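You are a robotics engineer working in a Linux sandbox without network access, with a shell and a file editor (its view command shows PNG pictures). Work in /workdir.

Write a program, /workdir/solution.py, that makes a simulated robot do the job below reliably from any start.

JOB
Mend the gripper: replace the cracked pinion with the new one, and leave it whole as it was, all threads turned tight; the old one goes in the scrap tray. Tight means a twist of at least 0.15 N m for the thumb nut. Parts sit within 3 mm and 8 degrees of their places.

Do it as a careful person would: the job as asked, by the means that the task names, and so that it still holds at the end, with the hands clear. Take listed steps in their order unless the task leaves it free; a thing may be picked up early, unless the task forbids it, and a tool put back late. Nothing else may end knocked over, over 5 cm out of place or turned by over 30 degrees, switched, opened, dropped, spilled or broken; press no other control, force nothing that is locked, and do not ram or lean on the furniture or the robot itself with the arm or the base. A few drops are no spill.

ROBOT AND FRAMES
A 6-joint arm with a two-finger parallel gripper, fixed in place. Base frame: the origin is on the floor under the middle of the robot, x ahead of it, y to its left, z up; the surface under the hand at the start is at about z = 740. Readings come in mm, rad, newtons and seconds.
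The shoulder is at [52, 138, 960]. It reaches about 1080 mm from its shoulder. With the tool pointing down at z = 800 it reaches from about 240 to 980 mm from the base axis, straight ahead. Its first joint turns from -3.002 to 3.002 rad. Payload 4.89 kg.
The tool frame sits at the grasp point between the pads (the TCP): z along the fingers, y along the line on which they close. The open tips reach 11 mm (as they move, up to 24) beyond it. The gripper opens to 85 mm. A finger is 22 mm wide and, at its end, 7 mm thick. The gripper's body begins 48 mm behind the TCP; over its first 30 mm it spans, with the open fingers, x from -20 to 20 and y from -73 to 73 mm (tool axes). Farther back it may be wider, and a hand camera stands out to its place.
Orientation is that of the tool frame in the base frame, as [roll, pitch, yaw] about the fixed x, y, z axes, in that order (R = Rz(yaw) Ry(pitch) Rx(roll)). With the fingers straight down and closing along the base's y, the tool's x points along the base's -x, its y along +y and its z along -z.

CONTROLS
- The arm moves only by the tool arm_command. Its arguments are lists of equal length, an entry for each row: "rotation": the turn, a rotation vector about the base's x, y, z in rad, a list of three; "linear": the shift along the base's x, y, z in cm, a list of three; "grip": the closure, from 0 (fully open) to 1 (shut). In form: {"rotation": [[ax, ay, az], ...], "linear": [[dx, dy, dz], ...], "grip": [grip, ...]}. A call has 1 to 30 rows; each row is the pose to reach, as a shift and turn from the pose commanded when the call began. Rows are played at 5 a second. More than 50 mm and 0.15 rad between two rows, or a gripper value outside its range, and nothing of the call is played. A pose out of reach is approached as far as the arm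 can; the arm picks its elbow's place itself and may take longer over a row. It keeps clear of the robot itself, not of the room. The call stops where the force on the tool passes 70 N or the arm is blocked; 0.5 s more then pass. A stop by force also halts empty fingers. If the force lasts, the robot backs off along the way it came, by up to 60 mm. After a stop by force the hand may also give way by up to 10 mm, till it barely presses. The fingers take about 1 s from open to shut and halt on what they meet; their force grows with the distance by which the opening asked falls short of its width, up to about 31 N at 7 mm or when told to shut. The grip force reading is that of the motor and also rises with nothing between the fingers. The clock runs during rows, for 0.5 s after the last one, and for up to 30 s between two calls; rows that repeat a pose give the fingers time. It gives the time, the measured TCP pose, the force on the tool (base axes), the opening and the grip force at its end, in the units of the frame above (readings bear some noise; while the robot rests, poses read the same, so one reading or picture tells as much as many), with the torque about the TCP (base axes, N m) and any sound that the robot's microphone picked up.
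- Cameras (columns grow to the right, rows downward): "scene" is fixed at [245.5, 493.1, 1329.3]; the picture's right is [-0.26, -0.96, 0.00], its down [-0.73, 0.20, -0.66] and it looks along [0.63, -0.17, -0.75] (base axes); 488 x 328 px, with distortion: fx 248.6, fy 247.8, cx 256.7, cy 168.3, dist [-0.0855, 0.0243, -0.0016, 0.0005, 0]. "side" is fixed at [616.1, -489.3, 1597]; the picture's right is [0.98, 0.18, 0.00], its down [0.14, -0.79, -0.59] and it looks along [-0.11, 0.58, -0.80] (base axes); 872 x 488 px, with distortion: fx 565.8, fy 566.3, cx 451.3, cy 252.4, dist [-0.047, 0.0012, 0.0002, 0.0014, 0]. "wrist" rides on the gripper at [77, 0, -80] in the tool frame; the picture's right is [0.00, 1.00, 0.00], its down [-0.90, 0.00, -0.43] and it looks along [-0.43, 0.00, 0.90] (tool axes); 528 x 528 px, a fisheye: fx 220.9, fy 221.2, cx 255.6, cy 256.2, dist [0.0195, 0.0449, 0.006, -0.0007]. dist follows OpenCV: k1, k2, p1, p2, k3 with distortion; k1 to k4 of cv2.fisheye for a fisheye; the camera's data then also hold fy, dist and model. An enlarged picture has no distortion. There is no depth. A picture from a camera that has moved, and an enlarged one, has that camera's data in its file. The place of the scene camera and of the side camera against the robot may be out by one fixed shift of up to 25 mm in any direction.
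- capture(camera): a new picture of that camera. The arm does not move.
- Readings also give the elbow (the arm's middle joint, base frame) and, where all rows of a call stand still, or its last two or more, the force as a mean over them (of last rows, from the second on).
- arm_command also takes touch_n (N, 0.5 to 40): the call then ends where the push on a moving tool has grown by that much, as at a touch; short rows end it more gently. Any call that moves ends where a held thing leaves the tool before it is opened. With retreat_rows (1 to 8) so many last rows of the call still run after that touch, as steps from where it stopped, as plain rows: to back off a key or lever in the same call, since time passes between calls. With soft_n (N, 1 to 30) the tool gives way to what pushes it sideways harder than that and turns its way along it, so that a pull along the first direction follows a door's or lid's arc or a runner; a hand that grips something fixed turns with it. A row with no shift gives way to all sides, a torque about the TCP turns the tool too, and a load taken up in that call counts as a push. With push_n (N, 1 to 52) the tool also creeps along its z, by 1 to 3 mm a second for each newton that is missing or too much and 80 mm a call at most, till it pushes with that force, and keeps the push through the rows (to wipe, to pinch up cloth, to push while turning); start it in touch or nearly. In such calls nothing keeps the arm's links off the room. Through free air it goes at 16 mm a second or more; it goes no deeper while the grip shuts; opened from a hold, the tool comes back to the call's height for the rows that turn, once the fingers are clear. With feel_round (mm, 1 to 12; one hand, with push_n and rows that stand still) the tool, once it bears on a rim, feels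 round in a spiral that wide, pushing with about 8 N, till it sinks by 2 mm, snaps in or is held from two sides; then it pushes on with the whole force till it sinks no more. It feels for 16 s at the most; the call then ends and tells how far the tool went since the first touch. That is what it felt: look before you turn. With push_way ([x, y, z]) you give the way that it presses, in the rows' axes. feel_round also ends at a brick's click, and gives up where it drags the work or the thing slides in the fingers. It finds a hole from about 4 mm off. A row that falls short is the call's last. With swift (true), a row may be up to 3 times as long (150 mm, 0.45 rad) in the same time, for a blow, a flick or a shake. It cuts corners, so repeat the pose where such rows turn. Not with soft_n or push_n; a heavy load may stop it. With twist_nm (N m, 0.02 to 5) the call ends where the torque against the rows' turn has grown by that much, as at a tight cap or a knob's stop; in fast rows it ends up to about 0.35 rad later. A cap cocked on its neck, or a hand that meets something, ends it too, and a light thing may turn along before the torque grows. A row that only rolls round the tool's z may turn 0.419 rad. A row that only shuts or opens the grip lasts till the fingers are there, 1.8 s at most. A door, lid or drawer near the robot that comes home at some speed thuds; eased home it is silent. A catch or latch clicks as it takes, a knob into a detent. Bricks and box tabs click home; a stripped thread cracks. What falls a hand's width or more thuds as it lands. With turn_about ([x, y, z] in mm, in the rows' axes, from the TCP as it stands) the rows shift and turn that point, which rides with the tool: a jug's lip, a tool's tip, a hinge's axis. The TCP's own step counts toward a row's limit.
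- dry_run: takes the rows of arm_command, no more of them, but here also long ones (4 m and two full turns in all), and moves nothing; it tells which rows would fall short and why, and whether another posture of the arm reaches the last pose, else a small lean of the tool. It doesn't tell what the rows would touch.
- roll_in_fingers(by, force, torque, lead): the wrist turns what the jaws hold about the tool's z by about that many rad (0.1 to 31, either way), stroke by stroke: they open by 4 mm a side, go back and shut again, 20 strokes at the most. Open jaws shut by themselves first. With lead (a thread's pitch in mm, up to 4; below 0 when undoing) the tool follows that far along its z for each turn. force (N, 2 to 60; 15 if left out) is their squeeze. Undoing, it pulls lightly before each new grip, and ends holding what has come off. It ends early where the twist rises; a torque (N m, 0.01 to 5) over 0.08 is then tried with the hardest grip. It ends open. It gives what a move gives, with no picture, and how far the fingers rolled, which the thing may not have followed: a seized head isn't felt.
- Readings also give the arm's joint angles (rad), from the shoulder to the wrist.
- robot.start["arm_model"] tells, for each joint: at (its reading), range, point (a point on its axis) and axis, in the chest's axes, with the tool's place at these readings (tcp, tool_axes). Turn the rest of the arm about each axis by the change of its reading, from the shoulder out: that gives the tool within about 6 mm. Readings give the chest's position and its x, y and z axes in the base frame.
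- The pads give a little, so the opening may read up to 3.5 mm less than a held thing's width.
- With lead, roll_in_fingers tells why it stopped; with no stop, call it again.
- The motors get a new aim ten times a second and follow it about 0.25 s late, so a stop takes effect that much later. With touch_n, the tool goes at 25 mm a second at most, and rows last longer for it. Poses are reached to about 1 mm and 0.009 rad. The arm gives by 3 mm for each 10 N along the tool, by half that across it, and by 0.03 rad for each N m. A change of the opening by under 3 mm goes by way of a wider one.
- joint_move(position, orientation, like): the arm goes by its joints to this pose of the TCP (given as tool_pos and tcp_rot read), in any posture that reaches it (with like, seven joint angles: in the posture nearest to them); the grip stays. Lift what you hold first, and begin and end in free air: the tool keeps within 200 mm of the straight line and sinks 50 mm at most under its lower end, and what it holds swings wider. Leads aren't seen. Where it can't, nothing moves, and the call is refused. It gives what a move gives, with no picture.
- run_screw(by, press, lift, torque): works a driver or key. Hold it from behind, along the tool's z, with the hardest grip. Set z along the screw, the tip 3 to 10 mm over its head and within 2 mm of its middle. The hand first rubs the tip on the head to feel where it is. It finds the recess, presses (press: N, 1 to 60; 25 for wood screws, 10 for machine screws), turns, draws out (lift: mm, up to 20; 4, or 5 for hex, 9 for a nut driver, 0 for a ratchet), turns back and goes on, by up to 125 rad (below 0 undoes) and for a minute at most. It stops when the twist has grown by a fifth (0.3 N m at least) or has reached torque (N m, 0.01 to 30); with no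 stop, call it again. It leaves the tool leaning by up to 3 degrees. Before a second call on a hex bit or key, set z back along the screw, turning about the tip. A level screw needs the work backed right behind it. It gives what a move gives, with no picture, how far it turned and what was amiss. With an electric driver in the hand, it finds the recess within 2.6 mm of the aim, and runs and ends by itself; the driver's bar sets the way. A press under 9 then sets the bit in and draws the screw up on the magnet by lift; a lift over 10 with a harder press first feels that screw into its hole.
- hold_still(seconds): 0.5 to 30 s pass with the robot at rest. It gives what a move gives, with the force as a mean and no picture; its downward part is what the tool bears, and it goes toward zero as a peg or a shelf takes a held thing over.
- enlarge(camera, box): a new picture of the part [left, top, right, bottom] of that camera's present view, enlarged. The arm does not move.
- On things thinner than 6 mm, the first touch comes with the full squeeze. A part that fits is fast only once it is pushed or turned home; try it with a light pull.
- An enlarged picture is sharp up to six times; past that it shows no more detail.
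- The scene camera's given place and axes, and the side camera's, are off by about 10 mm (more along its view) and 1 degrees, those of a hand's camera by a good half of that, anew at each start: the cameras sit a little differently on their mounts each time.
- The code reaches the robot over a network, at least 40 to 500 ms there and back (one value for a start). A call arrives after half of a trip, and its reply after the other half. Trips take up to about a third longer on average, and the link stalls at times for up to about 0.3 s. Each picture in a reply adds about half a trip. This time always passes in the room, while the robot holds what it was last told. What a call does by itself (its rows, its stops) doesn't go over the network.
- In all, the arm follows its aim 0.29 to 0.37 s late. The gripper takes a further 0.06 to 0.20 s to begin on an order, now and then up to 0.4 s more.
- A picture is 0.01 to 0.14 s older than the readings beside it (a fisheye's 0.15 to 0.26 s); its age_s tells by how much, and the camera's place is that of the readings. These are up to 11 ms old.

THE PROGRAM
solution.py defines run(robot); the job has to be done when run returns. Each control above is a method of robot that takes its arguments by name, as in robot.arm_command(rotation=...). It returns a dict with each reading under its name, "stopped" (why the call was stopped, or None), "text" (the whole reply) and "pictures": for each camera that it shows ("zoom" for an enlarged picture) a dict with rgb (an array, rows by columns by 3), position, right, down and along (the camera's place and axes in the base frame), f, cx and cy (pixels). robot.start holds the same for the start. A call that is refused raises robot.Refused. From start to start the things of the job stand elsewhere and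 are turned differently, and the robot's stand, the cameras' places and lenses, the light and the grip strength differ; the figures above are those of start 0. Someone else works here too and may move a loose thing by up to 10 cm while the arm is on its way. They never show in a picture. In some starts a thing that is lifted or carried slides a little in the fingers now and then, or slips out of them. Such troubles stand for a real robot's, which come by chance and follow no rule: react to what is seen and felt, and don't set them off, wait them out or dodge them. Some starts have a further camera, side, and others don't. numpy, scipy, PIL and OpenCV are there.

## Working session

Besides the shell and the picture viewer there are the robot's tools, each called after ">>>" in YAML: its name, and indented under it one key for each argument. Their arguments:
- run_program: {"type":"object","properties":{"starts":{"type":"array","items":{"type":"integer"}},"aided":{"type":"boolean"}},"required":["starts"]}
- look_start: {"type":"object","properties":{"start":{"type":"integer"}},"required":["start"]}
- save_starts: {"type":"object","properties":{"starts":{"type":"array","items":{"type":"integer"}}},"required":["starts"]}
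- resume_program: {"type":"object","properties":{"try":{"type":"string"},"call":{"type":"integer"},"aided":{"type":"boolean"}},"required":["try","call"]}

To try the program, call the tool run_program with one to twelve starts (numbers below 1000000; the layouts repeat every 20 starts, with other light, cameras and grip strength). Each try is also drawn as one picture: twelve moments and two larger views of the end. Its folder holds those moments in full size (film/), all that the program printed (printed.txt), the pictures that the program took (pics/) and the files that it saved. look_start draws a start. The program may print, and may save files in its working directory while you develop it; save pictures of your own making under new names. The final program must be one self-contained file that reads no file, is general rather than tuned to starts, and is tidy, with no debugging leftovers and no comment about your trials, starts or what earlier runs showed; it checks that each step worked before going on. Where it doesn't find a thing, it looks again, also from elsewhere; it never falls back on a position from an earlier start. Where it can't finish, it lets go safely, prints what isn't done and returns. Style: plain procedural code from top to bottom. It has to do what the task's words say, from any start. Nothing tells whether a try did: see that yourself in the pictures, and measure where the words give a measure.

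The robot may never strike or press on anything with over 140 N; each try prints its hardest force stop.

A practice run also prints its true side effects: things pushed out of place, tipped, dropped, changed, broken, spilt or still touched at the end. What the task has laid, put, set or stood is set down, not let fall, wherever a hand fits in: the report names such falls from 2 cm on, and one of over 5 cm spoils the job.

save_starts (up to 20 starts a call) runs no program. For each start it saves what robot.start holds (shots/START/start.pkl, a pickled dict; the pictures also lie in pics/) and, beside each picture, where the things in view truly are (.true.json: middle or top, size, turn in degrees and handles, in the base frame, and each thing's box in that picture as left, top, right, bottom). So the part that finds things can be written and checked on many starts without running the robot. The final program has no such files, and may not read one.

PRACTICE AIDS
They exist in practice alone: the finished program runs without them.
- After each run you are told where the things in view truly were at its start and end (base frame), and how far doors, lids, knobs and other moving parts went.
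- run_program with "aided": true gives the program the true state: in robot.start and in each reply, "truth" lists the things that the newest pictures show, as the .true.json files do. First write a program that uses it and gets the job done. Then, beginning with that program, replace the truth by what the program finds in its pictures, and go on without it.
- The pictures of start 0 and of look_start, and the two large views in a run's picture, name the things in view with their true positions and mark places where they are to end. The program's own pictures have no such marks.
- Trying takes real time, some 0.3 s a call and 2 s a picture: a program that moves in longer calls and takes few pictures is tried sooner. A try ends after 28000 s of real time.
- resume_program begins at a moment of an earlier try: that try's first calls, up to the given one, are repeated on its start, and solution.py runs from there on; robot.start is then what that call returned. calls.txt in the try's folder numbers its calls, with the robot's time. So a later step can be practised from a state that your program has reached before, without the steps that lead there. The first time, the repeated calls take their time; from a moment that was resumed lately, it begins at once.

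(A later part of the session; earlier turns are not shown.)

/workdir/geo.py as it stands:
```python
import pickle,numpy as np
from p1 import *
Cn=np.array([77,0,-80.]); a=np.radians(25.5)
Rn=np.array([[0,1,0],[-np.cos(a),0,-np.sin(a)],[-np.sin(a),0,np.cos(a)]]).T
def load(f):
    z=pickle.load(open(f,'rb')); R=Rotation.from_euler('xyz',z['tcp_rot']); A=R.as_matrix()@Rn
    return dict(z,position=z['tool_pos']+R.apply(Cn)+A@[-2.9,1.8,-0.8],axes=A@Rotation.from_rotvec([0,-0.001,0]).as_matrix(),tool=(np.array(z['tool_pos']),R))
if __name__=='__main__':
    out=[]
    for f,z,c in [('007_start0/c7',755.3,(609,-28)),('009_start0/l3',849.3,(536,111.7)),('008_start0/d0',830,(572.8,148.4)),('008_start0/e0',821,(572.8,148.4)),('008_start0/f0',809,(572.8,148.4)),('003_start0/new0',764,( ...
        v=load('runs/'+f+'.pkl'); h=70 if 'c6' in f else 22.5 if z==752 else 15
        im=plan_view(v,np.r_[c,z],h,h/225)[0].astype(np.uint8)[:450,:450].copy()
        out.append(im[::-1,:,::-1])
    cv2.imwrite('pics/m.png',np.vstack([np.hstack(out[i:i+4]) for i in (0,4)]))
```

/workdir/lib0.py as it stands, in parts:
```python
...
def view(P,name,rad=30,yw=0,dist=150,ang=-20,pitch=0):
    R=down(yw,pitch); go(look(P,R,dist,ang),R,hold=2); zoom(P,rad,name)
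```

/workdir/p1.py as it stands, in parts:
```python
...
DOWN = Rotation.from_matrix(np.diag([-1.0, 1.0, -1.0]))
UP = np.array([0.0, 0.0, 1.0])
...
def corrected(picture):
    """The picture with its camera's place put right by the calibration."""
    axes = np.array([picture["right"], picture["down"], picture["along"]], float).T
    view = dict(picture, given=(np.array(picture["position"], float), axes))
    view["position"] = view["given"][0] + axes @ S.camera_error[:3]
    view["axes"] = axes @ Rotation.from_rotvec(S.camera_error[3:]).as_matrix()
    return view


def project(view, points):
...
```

View /workdir/pics/m.png

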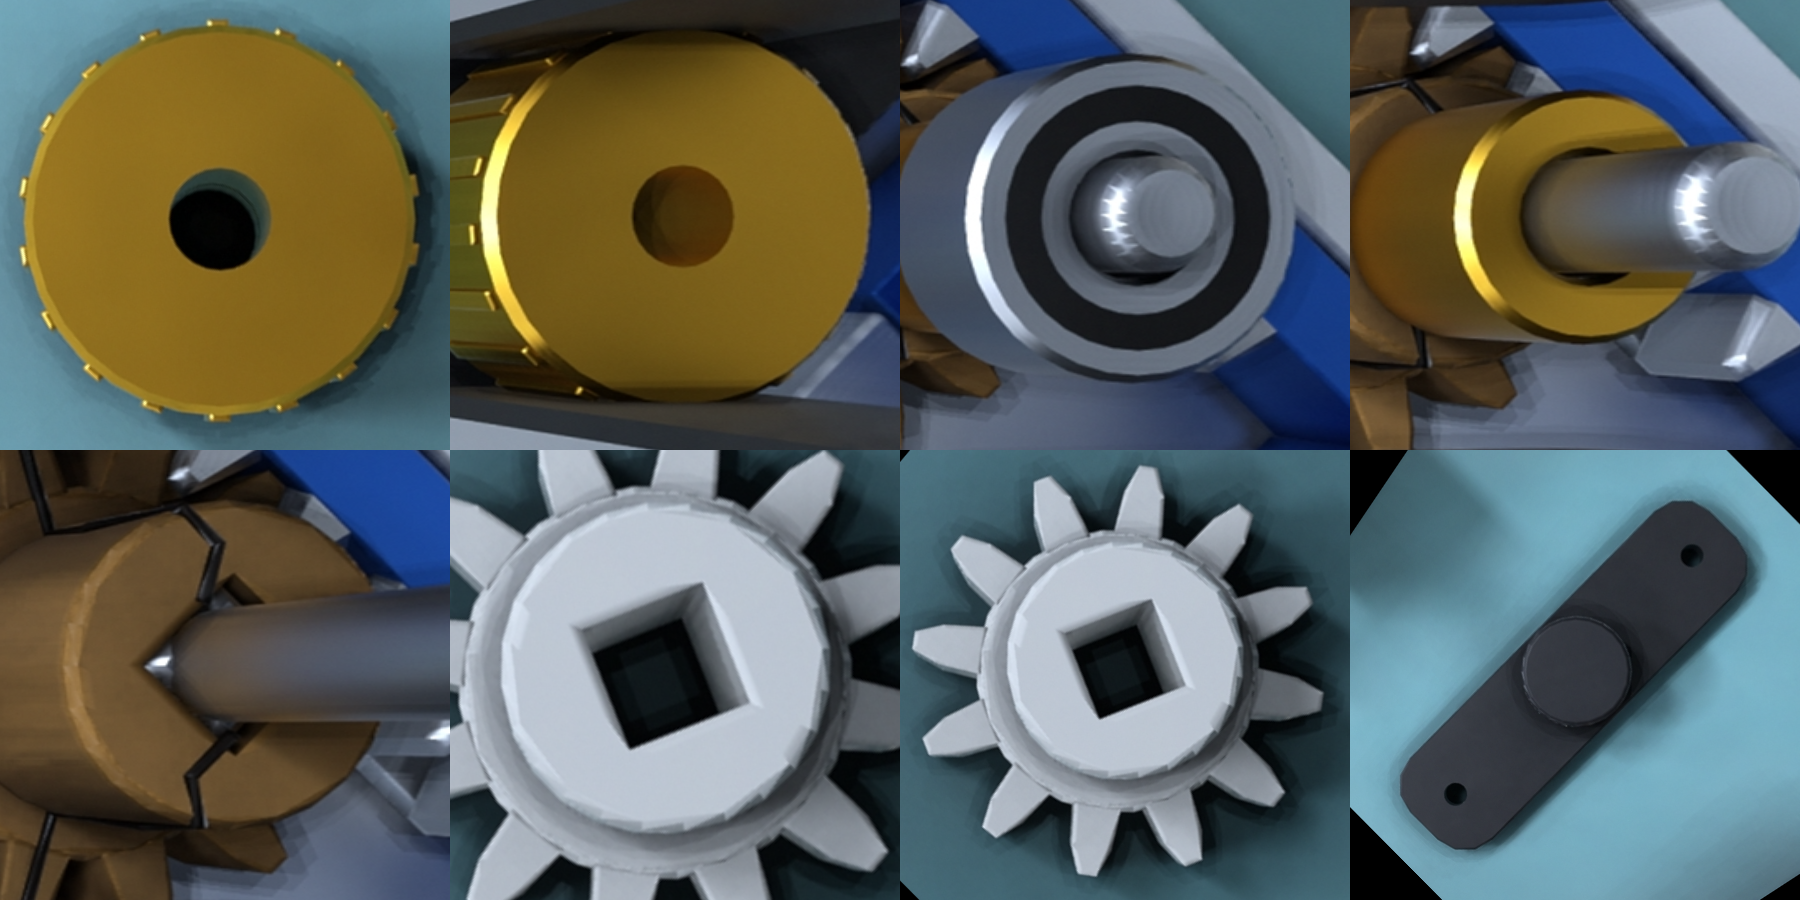

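```bash
cd /workdir; cat > edges.py <<'E'
from p1 import *
from scipy.optimize import minimize
from scipy.ndimage import map_coordinates
import itertools

def ring(radius, z, count=40, middle=(0, 0)):
    """Edge samples round a circle: rows of a point and the edge's direction there."""
    turn = (np.arange(count) + 0.5) * 2 * np.pi / count
    cos, sin, zero = np.cos(turn), np.sin(turn), np.zeros(count)
    return np.c_[middle[0] + radius * cos, middle[1] + radius * sin, zero + z, -sin, cos, zero]


def lines(a, b, count, copies):
    """Edge samples along a line and its mirror image, repeated evenly round the z axis."""
    a, b = np.array(a, float), np.array(b, float)
    line = np.c_[np.linspace(a, b, count), np.tile((b - a) / np.linalg.norm(b - a), (count, 1))]
    both = np.r_[line, line * [1, -1, 1, 1, -1, 1]].reshape(-1, 3)
    return np.concatenate([Rotation.from_rotvec(2 * np.pi * k / copies * UP).apply(both).reshape(-1, 6) for k in range(copies)])

EDGES={
 'nut':np.r_[ring(3.37,15.3),ring(12.4,15.3,60),ring(13,14.7)],
 'bearing':np.r_[ring(4.55,9,24),ring(6.4,9),ring(8.8,9,60),ring(11,8.3)],
 'bush':np.r_[ring(4.6,12),ring(7.8,12),ring(8.5,11.3)],
 'pinion':np.r_[lines((4.55,0.4,24),(4.55,4,24),8,4),ring(11,23.4,48),lines((15,2.2,12),(17.3,2.05,12),2,12),lines((18.3,1.7,12),(20,1.1,12),2,12)],
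 'bridge':np.r_[ring(3.5,6,24,(52,0)),ring(3.5,6,24,(-52,0)),lines((22,18,6),(50,18,6),10,2),lines((66,1,6),(66,4,6),4,2),ring(16,19.4,24)],
}

def fit_edges(view, edges, frame, guess, spans):
    """Fit a part's edges to a picture.

    A pose is a shift and a rotation vector within frame (a place and a rotation). It is sought up to
    spans from guess. Returns the best pose and how well it fits, from about 0 to 1.
    """
    guess, spans = np.array(guess, float), np.array(spans, float)
    pixels_per_mm = view["f"] / np.linalg.norm(frame[0] + frame[1].apply(guess[:3]) - view["position"])
    axes = frame[1].inv().as_matrix() @ view["axes"]
    camera = dict(view, position=frame[1].inv().apply(view["position"] - frame[0]), axes=axes)
    image = np.log(view["rgb"].astype(np.float32) + 20)

    def scorer(blur):
        sigma = max(blur * pixels_per_mm, 1.0)
        smooth = cv2.GaussianBlur(image, (0, 0), sigma)
        gx, gy = (cv2.Sobel(smooth, cv2.CV_32F, dx, 1 - dx) * sigma / 8 for dx in (1, 0))
        xx, yy, xy = (gx * gx).sum(2), (gy * gy).sum(2), (gx * gy).sum(2)
        norm = (np.sqrt(xx + yy) + 0.06) * (np.sqrt(xx + yy) + 0.005)
        fields = (xx - yy) / norm, 2 * xy / norm

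        def score(poses):
            turned = Rotation.from_rotvec(poses[:, 3:]).as_matrix().transpose(0, 2, 1)
            points = edges[:, :3] @ turned + poses[:, None, :3]
            at = project(camera, points)
            du, dv = np.moveaxis(project(camera, points + 0.1 * edges[:, 3:] @ turned) - at, -1, 0)
            a, b = (map_coordinates(field, [at[..., 1], at[..., 0]], order=1) for field in fields)
            return ((a * (dv * dv - du * du) - b * 2 * du * dv) / (du * du + dv * dv)).mean(1)
        return score

    free = spans > 0
    steps = np.r_[[0.7] * 3, 0.12, 0.12, 0.7 / np.abs(edges[:, :2]).max()]
    ticks = [np.linspace(-s, s, 2 * int(s / d) + 1) if s >= d else [0.0] for s, d in zip(spans, steps)]
    grid = guess + np.array(list(itertools.product(*ticks)))
    rough, sharp = scorer(0.4), scorer(0.13)
    values = np.concatenate([rough(chunk) for chunk in np.array_split(grid, len(grid) // 2000 + 1)])
    fits = []
    for pose in grid[np.argsort(-values)[:3]]:
        for score, size in ((rough, 0.7), (sharp, 0.3)):
            basis = np.diag(steps * size)[free]
            simplex = np.r_[np.zeros((1, free.sum())), np.eye(free.sum())]
            best = minimize(lambda q: -score((pose + q @ basis)[None])[0], simplex[0], method="Nelder-Mead",
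                            options=dict(initial_simplex=simplex, xatol=0.03, fatol=1e-3))
            pose = pose + best.x @ basis
        fits.append((pose, -best.fun))
    return max(fits, key=lambda fit: fit[1])

def draw(view,edges,frame,pose):
    P=frame[0]+frame[1].apply(Rotation.from_rotvec(pose[3:]).apply(edges[:,:3])+pose[:3])
    im=view['rgb'][...,::-1].copy()
    for u in project(view,P): cv2.circle(im,tuple((u*16).astype(int)),20,(0,0,255),-1,cv2.LINE_AA,4)
    return im
if __name__=='__main__':
    from geo import load
    import time
    np.set_printoptions(precision=2,suppress=True,linewidth=200)
    for k,tip,fs in [('nut',3,'005/a1 005/b0 005/b2 009/l1 009/l2 009/l3'),('bearing',1.5,'008/d1 008/d2 009/j1 009/j2 009/j3'),('bush',2,'008/e1 008/e2 009/i1 009/i2'),('pinion',14,'008/f1 008/f2 009/h1 009/h2 009/h3'),('bridge',1,'007/c1 007/c2 009/k1 009/k2 009/k3')]:
        for f in fs.split():
            v=load('runs/'+f.replace('/','_start0/')+'.pkl'); fr=(v['tool'][0],v['tool'][1]*DOWN); t=time.time()
            g=[0,0,-24-tip,0,0,np.pi/4*(k=='pinion')]
            p,s=fit_edges(v,EDGES[k],fr,g,[6,0.6,6,0,0.15,0.1*(k=='pinion')+0.005*(k=='bridge')])
            p2,s2=fit_edges(v,EDGES[k],fr,g,[6,0.6,6,0,0,0.1*(k=='pinion')+0.005*(k=='bridge')])
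            print(k,f,p[:3],np.degrees(p[3:]),'%.2f'%s,'|',p2[:3],'%.2f %.1fs'%(s2,time.time()-t))
    for k,f,c,y in [('nut','007/c7',(609,-28),0),('pinion','003/new0',(323,320),0),('pinion','003/new1',(323,320),0),('bridge','007/c6',(729,36),0.78)]:
        v=load('runs/'+f.replace('/','_start0/')+'.pkl'); fr=(np.r_[c,740],Rotation.identity());t=time.time()
        p,s=fit_edges(v,EDGES[k],fr,[0,0,0,0,0,y],[4,4,0,0,0,{'pinion':0.8,'bridge':0.06}.get(k,0)]); print(k,f,p[:3],np.degrees(p[3:]),'%.2f %.1fs'%(s,time.time()-t))
E
python3 edges.py
```

```text
nut 005/a1 [  1.38   0.6  -28.58] [ 0.   -1.05  0.  ] 0.76 | [  0.46   0.58 -27.76] 0.75 0.5s
nut 005/b0 [  0.43   0.55 -28.21] [0.   0.19 0.  ] 0.76 | [  0.52   0.55 -28.27] 0.76 0.4s
nut 005/b2 [  0.37   0.49 -31.52] [0.   0.11 0.  ] 0.82 | [  0.42   0.48 -31.55] 0.82 0.3s
nut 009/l1 [  0.8    0.63 -26.59] [0.   0.22 0.  ] 0.77 | [  0.95   0.63 -26.7 ] 0.77 0.5s
nut 009/l2 [  1.17   0.61 -26.82] [ 0.   -0.35  0.  ] 0.79 | [  0.89   0.61 -26.57] 0.79 0.4s
nut 009/l3 [  1.12   0.55 -26.68] [ 0.   -0.25  0.  ] 0.78 | [  0.94   0.54 -26.53] 0.78 0.6s
bearing 008/d1 [ -0.03   0.54 -24.93] [ 0.   -0.09  0.  ] 0.79 | [ -0.05   0.54 -24.92] 0.79 0.4s
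bearing 008/d2 [ -0.21   0.54 -24.84] [0.   0.42 0.  ] 0.79 | [ -0.05   0.55 -24.95] 0.79 0.4s
bearing 009/j1 [  0.04   0.56 -24.35] [0.   0.01 0.  ] 0.80 | [  0.05   0.56 -24.36] 0.80 0.4s
bearing 009/j2 [  0.36   0.56 -24.62] [ 0.   -0.47  0.  ] 0.81 | [  0.15   0.55 -24.45] 0.81 0.4s
bearing 009/j3 [  1.04   0.58 -25.31] [ 0.  -1.4  0. ] 0.79 | [ -0.18   0.55 -24.  ] 0.78 0.4s
bush 008/e1 [ -1.41   0.49 -23.85] [0.   1.21 0.  ] 0.56 | [ -0.66   0.51 -24.45] 0.56 0.4s
bush 008/e2 [ -0.24   0.54 -24.84] [ 0.   -0.45  0.  ] 0.74 | [ -0.52   0.52 -24.59] 0.74 0.4s
bush 009/i1 [ -1.19   0.55 -24.95] [0.  0.2 0. ] 0.68 | [ -1.02   0.55 -25.11] 0.68 0.3s
bush 009/i2 [ -0.84   0.55 -25.32] [ 0.   -0.22  0.  ] 0.71 | [ -0.92   0.55 -25.27] 0.71 0.4s
pinion 008/f1 [ -1.43  -0.42 -39.46] [ 0.    8.17 44.32] 0.21 | [  0.13   0.38 -36.28] 0.23 1.0s
pinion 008/f2 [  0.85   0.59 -36.98] [ 0.    0.22 42.03] 0.31 | [  1.     0.63 -37.04] 0.31 0.9s
pinion 009/h1 [ -0.07   0.27 -38.73] [ 0.    2.43 43.93] 0.32 | [  1.39   0.77 -39.65] 0.30 1.0s
pinion 009/h2 [  0.72   0.61 -39.11] [ 0.   -0.3  48.43] 0.29 | [  0.54   0.59 -39.  ] 0.29 1.0s
pinion 009/h3 [ -1.81   0.03 -37.15] [ 0.    2.62 42.16] 0.26 | [  0.82   0.52 -39.25] 0.25 0.7s
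bridge 007/c1 [  0.39   0.49 -23.47] [0.   0.2  0.46] 0.48 | [  0.36   0.45 -23.54] 0.48 0.5s
bridge 007/c2 [  0.37   0.48 -23.55] [0.   0.26 0.64] 0.65 | [  0.5    0.47 -23.75] 0.65 0.5s
bridge 009/k1 [ -0.46   0.41 -25.66] [ 0.   -1.01  0.31] 0.70 | [ -0.7    0.45 -24.71] 0.68 0.4s
bridge 009/k2 [ -0.37   0.39 -25.63] [ 0.   -1.02  0.28] 0.66 | [ -0.68   0.33 -24.73] 0.65 0.5s
bridge 009/k3 [  0.77   0.53 -25.46] [ 0.   -0.1   0.35] 0.50 | [  0.74   0.53 -25.42] 0.50 0.3s
nut 007/c7 [-0.37  0.33  0.  ] [0. 0. 0.] 0.62 0.1s
pinion 003/new0 [-0.8   0.45  0.  ] [ 0.    0.   21.43] 0.75 0.5s
pinion 003/new1 [-0.49  1.33  0.  ] [ 0.    0.   22.56] 0.41 0.5s
bridge 007/c6 [-0.5  -0.09  0.  ] [ 0.    0.   45.05] 0.73 0.1s
```

```bash
cd /workdir; cat > t.py <<'E'
from edges import *
from geo import load
np.set_printoptions(precision=2,suppress=True,linewidth=200)
out=[]
for tz in (10,10.5,11,11.5,12,12.5,13):
  E=np.r_[lines((4.55,0.4,24),(4.55,4,24),8,4),ring(11,23.4,48),lines((15,2.2,tz),(17.3,2.05,tz),2,12),lines((18.3,1.7,tz),(20,1.1,tz),2,12)]
  v=load('runs/003_start0/new1.pkl'); fr=(np.r_[323,320,740.],Rotation.identity())
  p,s=fit_edges(v,E,fr,[0,0,0,0,0,0.37],[2,2,0.3,0,0,0.05]); print(tz,p,s)
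  if tz==12: out.append(draw(v,E,fr,p))
for f in ('009_start0/h1','009_start0/h2'):
    v=load('runs/'+f+'.pkl'); fr=(v['tool'][0],v['tool'][1]*DOWN)
    p,s=fit_edges(v,EDGES['pinion'][:112],fr,[0,0,-38,0,0,np.pi/4],[6,0.6,6,0,0,0.1]); print(p,s)
    out.append(draw(v,EDGES['pinion'],fr,p))
cv2.imwrite('pics/m.png',np.hstack([cv2.resize(o,(600,600)) for o in out]))
E
python3 t.py
```

```text
10 [-2.03 -0.34  1.73  0.    0.    0.38] 0.5935000915158272
10.5 [-2.64 -0.92  2.29  0.    0.    0.38] 0.5211515006699516
11 [-0.54  1.3  -0.05  0.    0.    0.43] 0.4379853616772883
11.5 [-0.28  1.54 -0.21  0.    0.    0.4 ] 0.4149135029956908
12 [ 0.69  2.45 -1.27  0.    0.    0.38] 0.4165079422450745
12.5 [ 0.06  1.78 -0.57  0.    0.    0.37] 0.4199248992590551
13 [-0.3   1.46 -0.19  0.    0.    0.37] 0.4012760852905973
[  4.1    0.68 -42.9    0.     0.     0.78] 0.6091658868255332
[  1.65   0.63 -40.2    0.     0.     0.79] 0.547688032058639
```

View /workdir/pics/m.png

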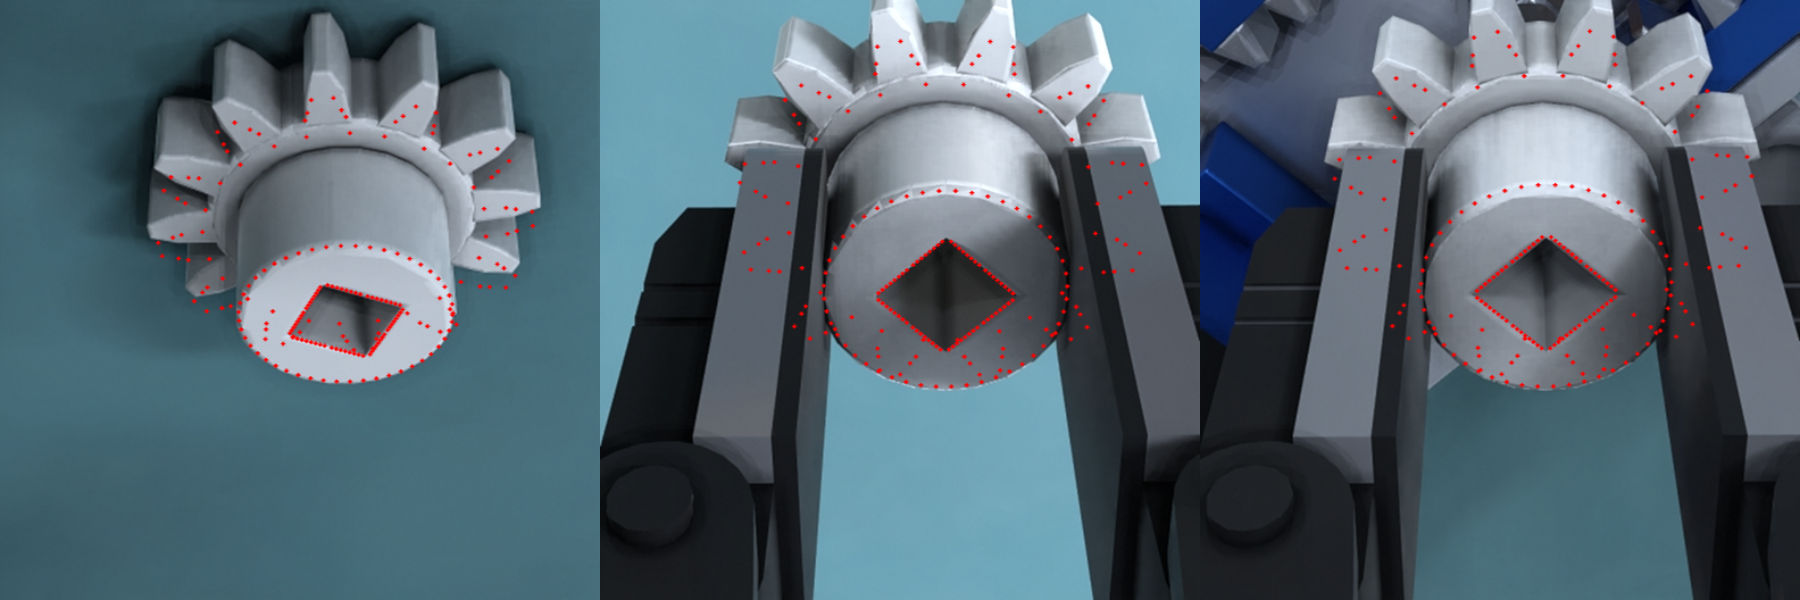

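```bash
cd /workdir && ls && cat p1.py
```

```text
cal0.py
cal1.py
cal2.py
edges.py
geo.py
lib0.py
map0.py
mont.py
p1.py
pics
runs
shots
solution.py
start0
starts.txt
t.py
"""Replace the cracked pinion of a rack-and-pinion gripper.

Lengths are in mm and angles in rad. The "work frame" has its origin on the table under the
pinion's shaft, x along the racks and y along the bearing bridge.
"""
from types import SimpleNamespace

import cv2
import numpy as np
from scipy.optimize import least_squares
from scipy.spatial.transform import Rotation

TABLE_GUESS = 740.0
TIP = 24.0                      # how far the nearly shut finger tips reach beyond the TCP
DOWN = Rotation.from_matrix(np.diag([-1.0, 1.0, -1.0]))
UP = np.array([0.0, 0.0, 1.0])

# The gripper under repair, in the work frame.
MARKS = np.array([[-63.0, -35.0, 55.2], [-63.0, -26.8, 55.2], [63.0, 35.0, 55.2], [63.0, 26.8, 55.2]])
STUDS = (-52.0, 52.0)

S = SimpleNamespace()           # the robot, its last reply, its commanded pose and what has been measured


class Trouble(Exception):
    """A step has failed and cannot be made good."""


# ---------------------------------------------------------------- moving

def unit(angle):
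    return np.array([np.cos(angle), np.sin(angle), 0.0])


def wrap(angle, period=2 * np.pi):
    return (angle + period / 2) % period - period / 2


def attitude(yaw, lean=(0, 0, 0)):
    """Fingers down and turned by yaw, then leant by a rotation vector. At yaw 0 the camera is on the -x side."""
    return Rotation.from_rotvec(lean) * Rotation.from_rotvec(yaw * UP) * DOWN


def tool_pose():
    return np.array(S.reply["tool_pos"], float), Rotation.from_euler("xyz", S.reply["tcp_rot"])


def adopt_pose():
    """Take the measured pose as the commanded one."""
    S.pos, rot = tool_pose()
    axis = np.cross(-UP, rot.apply(UP))
    S.lean = axis * np.arctan2(np.linalg.norm(axis), -rot.apply(UP)[2]) / max(np.linalg.norm(axis), 1e-9)
    flat = Rotation.from_rotvec(-S.lean) * rot * DOWN.inv()
    S.yaw += wrap(flat.as_rotvec()[2] - S.yaw)


def move(pos=None, yaw=None, lean=None, width=None, step=40.0, turn=0.14, rest=0, **options):
    """Go straight to a pose and an opening; what is left out stays. Returns why it stopped short, or None."""
    pos = S.pos if pos is None else np.array(pos, float)
    yaw = S.yaw if yaw is None else yaw
    lean = S.lean if lean is None else np.array(lean, float)
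    if width is not None:
        S.grip = float(np.clip(1 - width / 85.0, 0, 1))
    pos0, yaw0, lean0 = S.pos, S.yaw, S.lean
    angle = np.hypot(yaw - yaw0, np.linalg.norm(lean - lean0))
    count = int(max(1, np.ceil(np.linalg.norm(pos - pos0) / step), np.ceil(angle / turn)))
    shares = list(np.arange(1, count + 1) / count) + [1.0] * rest
    for first in range(0, len(shares), 30):
        rows = [(pos0 + s * (pos - pos0), yaw0 + s * (yaw - yaw0), lean0 + s * (lean - lean0))
                for s in shares[first:first + 30]]
        back = attitude(S.yaw, S.lean).inv()
        S.reply = S.robot.arm_command(
            rotation=[(attitude(y, l) * back).as_rotvec().tolist() for _, y, l in rows],
            linear=[((p - S.pos) / 10).tolist() for p, _, _ in rows], grip=[S.grip] * len(rows), **options)
        if S.reply["stopped"]:
            S.yaw = yaw0 + wrist0 - S.reply["joint angles"][-1] if False else S.yaw
            adopt_pose()
            return S.reply["stopped"]
        S.pos, S.yaw, S.lean = rows[-1]
    return None


# ---------------------------------------------------------------- pictures

def corrected(picture):
    """The picture with its camera's place put right by the calibration."""
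    axes = np.array([picture["right"], picture["down"], picture["along"]], float).T
    view = dict(picture, given=(np.array(picture["position"], float), axes))
    view["position"] = view["given"][0] + axes @ S.camera_error[:3]
    view["axes"] = axes @ Rotation.from_rotvec(S.camera_error[3:]).as_matrix()
    return view


def project(view, points):
    local = (np.asarray(points, float) - view["position"]) @ view["axes"]
    if view.get("model") == "fisheye":
        off = np.maximum(np.hypot(local[..., 0], local[..., 1]), 1e-9)
        angle = np.arctan2(off, local[..., 2])
        bent = angle * (1 + sum(k * angle ** (2 * i + 2) for i, k in enumerate(view["dist"])))
        flat = local[..., :2] * (bent / off)[..., None]
    else:
        flat = local[..., :2] / np.maximum(local[..., 2:], 1e-6)
    return flat * [view["f"], view.get("fy", view["f"])] + [view["cx"], view["cy"]]


def on_plane(view, pixels, z):
    """Where pixels of an enlarged picture lie on the level plane at height z."""
    flat = (np.asarray(pixels, float) - [view["cx"], view["cy"]]) / view["f"]
    rays = np.concatenate([flat, np.ones_like(flat[..., :1])], -1) @ view["axes"].T
    return view["position"] + rays * (z - view["position"][2]) / rays[..., 2:]


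def capture():
    return corrected(S.robot.capture(camera="wrist")["pictures"]["wrist"])


def enlarge(point, radius):
    """An enlarged wrist picture of what lies within radius of the point."""
    pos, rot = tool_pose()
    lens = dict(S.robot.start["pictures"]["wrist"], position=pos + rot.apply(S.mount[0]), axes=rot.as_matrix() @ S.mount[1])
    u, v = project(lens, point)
    half = lens["f"] * np.arctan(radius / np.linalg.norm(point - lens["position"]))
    rows, columns = lens["rgb"].shape[:2]
    box = [max(u - half, 0), max(v - half, 0), min(u + half, columns), min(v + half, rows)]
    view = corrected(S.robot.enlarge(camera="wrist", box=[int(round(b)) for b in box])["pictures"]["zoom"])
    view["tool"] = (pos, rot)
    return view


def over(point, height, yaw, lean=(0, 0, 0)):
    """The TCP place that puts the camera so high over the point, along the tool's axis."""
    rot = attitude(yaw, lean)
    return point - rot.apply(S.mount[0] + height * UP)


def plan_view(view, centre, half, scale):
    """Redraw a picture as seen from above on the level plane through centre: columns are x, rows are y.

    Returns the colours, which of them the camera really saw, and each cell's place.
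    """
    ticks = np.arange(-half, half + scale / 2, scale)
    places = np.dstack([*np.meshgrid(ticks, ticks), np.zeros((len(ticks),) * 2)]) + centre
    pixels = project(view, places).astype(np.float32)
    colours = cv2.remap(view["rgb"], pixels[..., 0], pixels[..., 1], cv2.INTER_LINEAR).astype(np.float32)
    rows, columns = view["rgb"].shape[:2]
    seen = (pixels > 0).all(-1) & (pixels[..., 0] < columns - 1) & (pixels[..., 1] < rows - 1)
    if view.get("model") == "fisheye":
        local = (places - view["position"]) @ view["axes"]
        seen &= local[..., 2] > 0.5 * np.linalg.norm(local, axis=-1)
        seen &= local[..., 1] < 0.1 * local[..., 2]
    return colours, seen, places


# ---------------------------------------------------------------- finding the gripper

def work(x, y, z):
    """A point of the work frame, in the base frame."""
    return S.origin + x * unit(S.heading) + y * unit(S.heading + np.pi / 2) + z * UP


def red_marks(view):
    """The middles, in pixels, of the small red patches in an enlarged picture."""
    red, green, blue = cv2.GaussianBlur(view["rgb"].astype(np.float32), (0, 0), 0.7).transpose(2, 0, 1)
    mask = (red > 1.45 * green + 8) & (red > 1.15 * blue + 8) & (green < 1.3 * blue + 10)
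    count, labels, stats, middles = cv2.connectedComponentsWithStats(mask.astype(np.uint8))
    found = []
    for i in range(1, count):
        depth = (on_plane(view, middles[i], S.origin[2] + MARKS[0, 2]) - view["position"]) @ view["axes"][:, 2]
        if 2 < stats[i, 4] * (depth / view["f"]) ** 2 < 35:
            weight = cv2.dilate((labels == i).astype(np.uint8), np.ones((5, 5))) * np.clip(red - green - 5, 0, None)
            moments = cv2.moments(weight)
            found.append([moments["m10"] / moments["m00"], moments["m01"] / moments["m00"]])
    return np.array(found).reshape(-1, 2)


def match_marks(view):
    """The gripper's middle and heading from its two pairs of red marks, or None."""
    spots = on_plane(view, red_marks(view), S.origin[2] + MARKS[0, 2])
    pairs = [((a + b) / 2, a - b) for i, a in enumerate(spots) for b in spots[:i] if 5 < np.linalg.norm(a - b) < 12]
    half = MARKS[2:, :2].mean(0)
    for i, (a, across) in enumerate(pairs):
        for b, _ in pairs[:i]:
            heading = np.arctan2(*(a - b)[1::-1]) - np.arctan2(half[1], half[0])
            if abs(np.linalg.norm(a - b) / (2 * np.linalg.norm(half)) - 1) < 0.12 and abs(across @ unit(heading)) < 4:
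                return (a + b) / 2 - MARKS[0, 2] * UP, heading
    return None


def blue_places(view):
    """Places with about as much deep blue as the two jaws show, the likeliest first."""
    colours, seen, places = plan_view(view, np.r_[view["position"][:2], TABLE_GUESS + 60], 550, 2.5)
    red, green, blue = colours.transpose(2, 0, 1)
    density = cv2.GaussianBlur((seen & (blue > 1.5 * green + 5) & (blue > 2.2 * red + 5)).astype(np.float32), (0, 0), 22)
    found = []
    while density.max() > 0.015 and len(found) < 3:
        found.append(places.reshape(-1, 3)[density.argmax()])
        density[np.linalg.norm(places - found[-1], axis=-1) < 160] = 0
    return found


def find_gripper():
    high = TABLE_GUESS + 360
    move(np.r_[S.pos[:2], high])
    for reach, bearing in ((680, 0.1), (620, 0.6), (680, -0.4), (820, 0.2), (480, 0.2)):
        move(reach * unit(bearing) + high * UP, bearing, rest=1)
        for place in blue_places(capture()):
            for yaw in (S.yaw, S.yaw + 0.8):
                move(over(place, high + 80 - place[2], yaw), yaw, rest=1)
                match = match_marks(enlarge(place, 125))
                if match:
                    S.origin = match[0]
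                    outward = np.arctan2(S.origin[1], S.origin[0])
                    S.heading = outward - np.pi / 2 + wrap(match[1] - outward + np.pi / 2, np.pi)
                    return
    raise Trouble("the gripper was not found")


def begin(robot):
    S.robot, S.reply, S.yaw, S.grip = robot, robot.start, 0.0, 0.0
    adopt_pose()
    S.origin, S.camera_error = TABLE_GUESS * UP, np.zeros(6)
    pos, rot = tool_pose()
    place, axes = corrected(robot.start["pictures"]["wrist"])["given"]
    S.mount = (rot.inv().apply(place - pos), rot.inv().as_matrix() @ axes)
```

```bash
cd /workdir && cat edges.py && cat geo.py && cat cal2.py && ls runs
```

```text
from p1 import *
from scipy.optimize import minimize
from scipy.ndimage import map_coordinates
import itertools

def ring(radius, z, count=40, middle=(0, 0)):
    """Edge samples round a circle: rows of a point and the edge's direction there."""
    turn = (np.arange(count) + 0.5) * 2 * np.pi / count
    cos, sin, zero = np.cos(turn), np.sin(turn), np.zeros(count)
    return np.c_[middle[0] + radius * cos, middle[1] + radius * sin, zero + z, -sin, cos, zero]


def lines(a, b, count, copies):
    """Edge samples along a line and its mirror image, repeated evenly round the z axis."""
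    a, b = np.array(a, float), np.array(b, float)
    line = np.c_[np.linspace(a, b, count), np.tile((b - a) / np.linalg.norm(b - a), (count, 1))]
    both = np.r_[line, line * [1, -1, 1, 1, -1, 1]].reshape(-1, 3)
    return np.concatenate([Rotation.from_rotvec(2 * np.pi * k / copies * UP).apply(both).reshape(-1, 6) for k in range(copies)])

EDGES={
 'nut':np.r_[ring(3.37,15.3),ring(12.4,15.3,60),ring(13,14.7)],
 'bearing':np.r_[ring(4.55,9,24),ring(6.4,9),ring(8.8,9,60),ring(11,8.3)],
 'bush':np.r_[ring(4.6,12),ring(7.8,12),ring(8.5,11.3)],
 'pinion':np.r_[lines((4.55,0.4,24),(4.55,4,24),8,4),ring(11,23.4,48),lines((15,2.2,12),(17.3,2.05,12),2,12),lines((18.3,1.7,12),(20,1.1,12),2,12)],
 'bridge':np.r_[ring(3.5,6,24,(52,0)),ring(3.5,6,24,(-52,0)),lines((22,18,6),(50,18,6),10,2),lines((66,1,6),(66,4,6),4,2),ring(16,19.4,24)],
}

def fit_edges(view, edges, frame, guess, spans):
    """Fit a part's edges to a picture.

    A pose is a shift and a rotation vector within frame (a place and a rotation). It is sought up to
    spans from guess. Returns the best pose and how well it fits, from about 0 to 1.
    """
    guess, spans = np.array(guess, float), np.array(spans, float)
    pixels_per_mm = view["f"] / np.linalg.norm(frame[0] + frame[1].apply(guess[:3]) - view["position"])
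    axes = frame[1].inv().as_matrix() @ view["axes"]
    camera = dict(view, position=frame[1].inv().apply(view["position"] - frame[0]), axes=axes)
    image = np.log(view["rgb"].astype(np.float32) + 20)

    def scorer(blur):
        sigma = max(blur * pixels_per_mm, 1.0)
        smooth = cv2.GaussianBlur(image, (0, 0), sigma)
        gx, gy = (cv2.Sobel(smooth, cv2.CV_32F, dx, 1 - dx) * sigma / 8 for dx in (1, 0))
        xx, yy, xy = (gx * gx).sum(2), (gy * gy).sum(2), (gx * gy).sum(2)
        norm = (np.sqrt(xx + yy) + 0.06) * (np.sqrt(xx + yy) + 0.005)
        fields = (xx - yy) / norm, 2 * xy / norm

        def score(poses):
            turned = Rotation.from_rotvec(poses[:, 3:]).as_matrix().transpose(0, 2, 1)
            points = edges[:, :3] @ turned + poses[:, None, :3]
            at = project(camera, points)
            du, dv = np.moveaxis(project(camera, points + 0.1 * edges[:, 3:] @ turned) - at, -1, 0)
            a, b = (map_coordinates(field, [at[..., 1], at[..., 0]], order=1) for field in fields)
            return ((a * (dv * dv - du * du) - b * 2 * du * dv) / (du * du + dv * dv)).mean(1)
        return score

    free = spans > 0
    steps = np.r_[[0.7] * 3, 0.12, 0.12, 0.7 / np.abs(edges[:, :2]).max()]
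    ticks = [np.linspace(-s, s, 2 * int(s / d) + 1) if s >= d else [0.0] for s, d in zip(spans, steps)]
    grid = guess + np.array(list(itertools.product(*ticks)))
    rough, sharp = scorer(0.4), scorer(0.13)
    values = np.concatenate([rough(chunk) for chunk in np.array_split(grid, len(grid) // 2000 + 1)])
    fits = []
    for pose in grid[np.argsort(-values)[:3]]:
        for score, size in ((rough, 0.7), (sharp, 0.3)):
            basis = np.diag(steps * size)[free]
            simplex = np.r_[np.zeros((1, free.sum())), np.eye(free.sum())]
            best = minimize(lambda q: -score((pose + q @ basis)[None])[0], simplex[0], method="Nelder-Mead",
                            options=dict(initial_simplex=simplex, xatol=0.03, fatol=1e-3))
            pose = pose + best.x @ basis
        fits.append((pose, -best.fun))
    return max(fits, key=lambda fit: fit[1])

def draw(view,edges,frame,pose):
    P=frame[0]+frame[1].apply(Rotation.from_rotvec(pose[3:]).apply(edges[:,:3])+pose[:3])
    im=view['rgb'][...,::-1].copy()
    for u in project(view,P): cv2.circle(im,tuple((u*16).astype(int)),20,(0,0,255),-1,cv2.LINE_AA,4)
    return im
if __name__=='__main__':
    from geo import load
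    import time
    np.set_printoptions(precision=2,suppress=True,linewidth=200)
    for k,tip,fs in [('nut',3,'005/a1 005/b0 005/b2 009/l1 009/l2 009/l3'),('bearing',1.5,'008/d1 008/d2 009/j1 009/j2 009/j3'),('bush',2,'008/e1 008/e2 009/i1 009/i2'),('pinion',14,'008/f1 008/f2 009/h1 009/h2 009/h3'),('bridge',1,'007/c1 007/c2 009/k1 009/k2 009/k3')]:
        for f in fs.split():
            v=load('runs/'+f.replace('/','_start0/')+'.pkl'); fr=(v['tool'][0],v['tool'][1]*DOWN); t=time.time()
            g=[0,0,-24-tip,0,0,np.pi/4*(k=='pinion')]
            p,s=fit_edges(v,EDGES[k],fr,g,[6,0.6,6,0,0.15,0.1*(k=='pinion')+0.005*(k=='bridge')])
            p2,s2=fit_edges(v,EDGES[k],fr,g,[6,0.6,6,0,0,0.1*(k=='pinion')+0.005*(k=='bridge')])
            print(k,f,p[:3],np.degrees(p[3:]),'%.2f'%s,'|',p2[:3],'%.2f %.1fs'%(s2,time.time()-t))
    for k,f,c,y in [('nut','007/c7',(609,-28),0),('pinion','003/new0',(323,320),0),('pinion','003/new1',(323,320),0),('bridge','007/c6',(729,36),0.78)]:
        v=load('runs/'+f.replace('/','_start0/')+'.pkl'); fr=(np.r_[c,740],Rotation.identity());t=time.time()
        p,s=fit_edges(v,EDGES[k],fr,[0,0,0,0,0,y],[4,4,0,0,0,{'pinion':0.8,'bridge':0.06}.get(k,0)]); print(k,f,p[:3],np.degrees(p[3:]),'%.2f %.1fs'%(s,time.time()-t))
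import pickle,numpy as np
from p1 import *
Cn=np.array([77,0,-80.]); a=np.radians(25.5)
Rn=np.array([[0,1,0],[-np.cos(a),0,-np.sin(a)],[-np.sin(a),0,np.cos(a)]]).T
def load(f):
    z=pickle.load(open(f,'rb')); R=Rotation.from_euler('xyz',z['tcp_rot']); A=R.as_matrix()@Rn
    return dict(z,position=z['tool_pos']+R.apply(Cn)+A@[-2.9,1.8,-0.8],axes=A@Rotation.from_rotvec([0,-0.001,0]).as_matrix(),tool=(np.array(z['tool_pos']),R))
if __name__=='__main__':
    out=[]
    for f,z,c in [('007_start0/c7',755.3,(609,-28)),('009_start0/l3',849.3,(536,111.7)),('008_start0/d0',830,(572.8,148.4)),('008_start0/e0',821,(572.8,148.4)),('008_start0/f0',809,(572.8,148.4)),('003_start0/new0',764,(323,320)),('003_start0/new0',752,(323,320)),('007_start0/c6',746,(729,36))]:
        v=load('runs/'+f+'.pkl'); h=70 if 'c6' in f else 22.5 if z==752 else 15
        im=plan_view(v,np.r_[c,z],h,h/225)[0].astype(np.uint8)[:450,:450].copy()
        out.append(im[::-1,:,::-1])
    cv2.imwrite('pics/m.png',np.vstack([np.hstack(out[i:i+4]) for i in (0,4)]))
import pickle,glob,numpy as np
from p1 import *
np.set_printoptions(precision=2,suppress=True,linewidth=200)
Cn=np.array([77,0,-80.]); a=np.radians(25.5)
Rn=np.array([[0,1,0],[-np.cos(a),0,-np.sin(a)],[-np.sin(a),0,np.cos(a)]]).T
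for f in sorted(glob.glob('runs/012*/cal.pkl')):
    d=pickle.load(open(f,'rb')); S.origin=d['origin']; S.heading=d['heading']; o0=S.origin.copy()
    true=np.r_[np.array([572.79,148.4])+35.355*np.round((o0[:2]-[572.79,148.4])/35.355),740]
    obs=[]
    for k,v in enumerate(d['views']):
        S.origin=o0; px=red_marks(v); m=match_marks(v)
        if m is None: print('nomatch',k,len(px)); continue
        S.origin=m[0]; S.heading=d['heading']+wrap(m[1]-d['heading'],np.pi)
        for j,p in enumerate(MARKS):
            e=np.linalg.norm(px-project(v,work(*p)),axis=1); obs.append((k,j,px[e.argmin()]))
    print(f)
    for mode,tilt,geo in ((0,0,0),(0,1,0),(1,0,0),(1,1,0),(0,1,1)):
        def cam(v,x):
            p,A=v['given']
            if mode: p=v['tool'][0]+v['tool'][1].apply(Cn); A=v['tool'][1].as_matrix()@Rn
            if tilt:
                T=Rotation.from_rotvec([x[10]/100,x[11]/100,0]).as_matrix(); A=T@A
            return dict(v,position=p+A@x[:3],axes=A@Rotation.from_rotvec(x[3:6]/100).as_matrix())
        def res(x):
            S.origin=x[6:9]; S.heading=x[9]/100
            M=MARKS.copy()
            if geo: M[:,0]+=np.sign(M[:,0])*x[[12,12,12,12]]*0; M[[0,2],1]+=np.array([-1,1])*x[12]; M[[1,3],1]+=np.array([-1,1])*x[13]; M[[1,3],2]+=x[14]
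            cs=[cam(v,x) for v in d['views']]
            return np.concatenate([project(cs[k],work(*M[j]))-u for k,j,u in obs]+[x[:3]/30,x[3:6]/5,x[10:12]/1,x[12:]/5])
        s=least_squares(res,np.r_[np.zeros(6),o0,d['heading']*100,np.zeros(5)])
        print('  ',mode,tilt,geo,'cam',s.x[:6],'err',s.x[6:9]-true,round(np.degrees(s.x[9]/100)+45,2),'tilt',s.x[10:12],s.x[12:] if geo else '','rms %.2f'%s.fun.std())
    D=np.array([v['given'][0]-v['tool'][0]-v['tool'][1].apply(Cn) for v in d['views']]); print('   cam-tool',D.mean(0),D.std(0), np.mean([Rotation.from_matrix(v['given'][1]@(v['tool'][1].as_matrix()@Rn).T).as_rotvec()*100 for v in d['views']],0))
002_start0
003_start0
004_start0
005_start0
006_start0
007_start0
008_start0
009_start0
010_start0
011_start0
012_start0
012_start1
012_start13
012_start14
012_start16
012_start17
012_start4
012_start9
```

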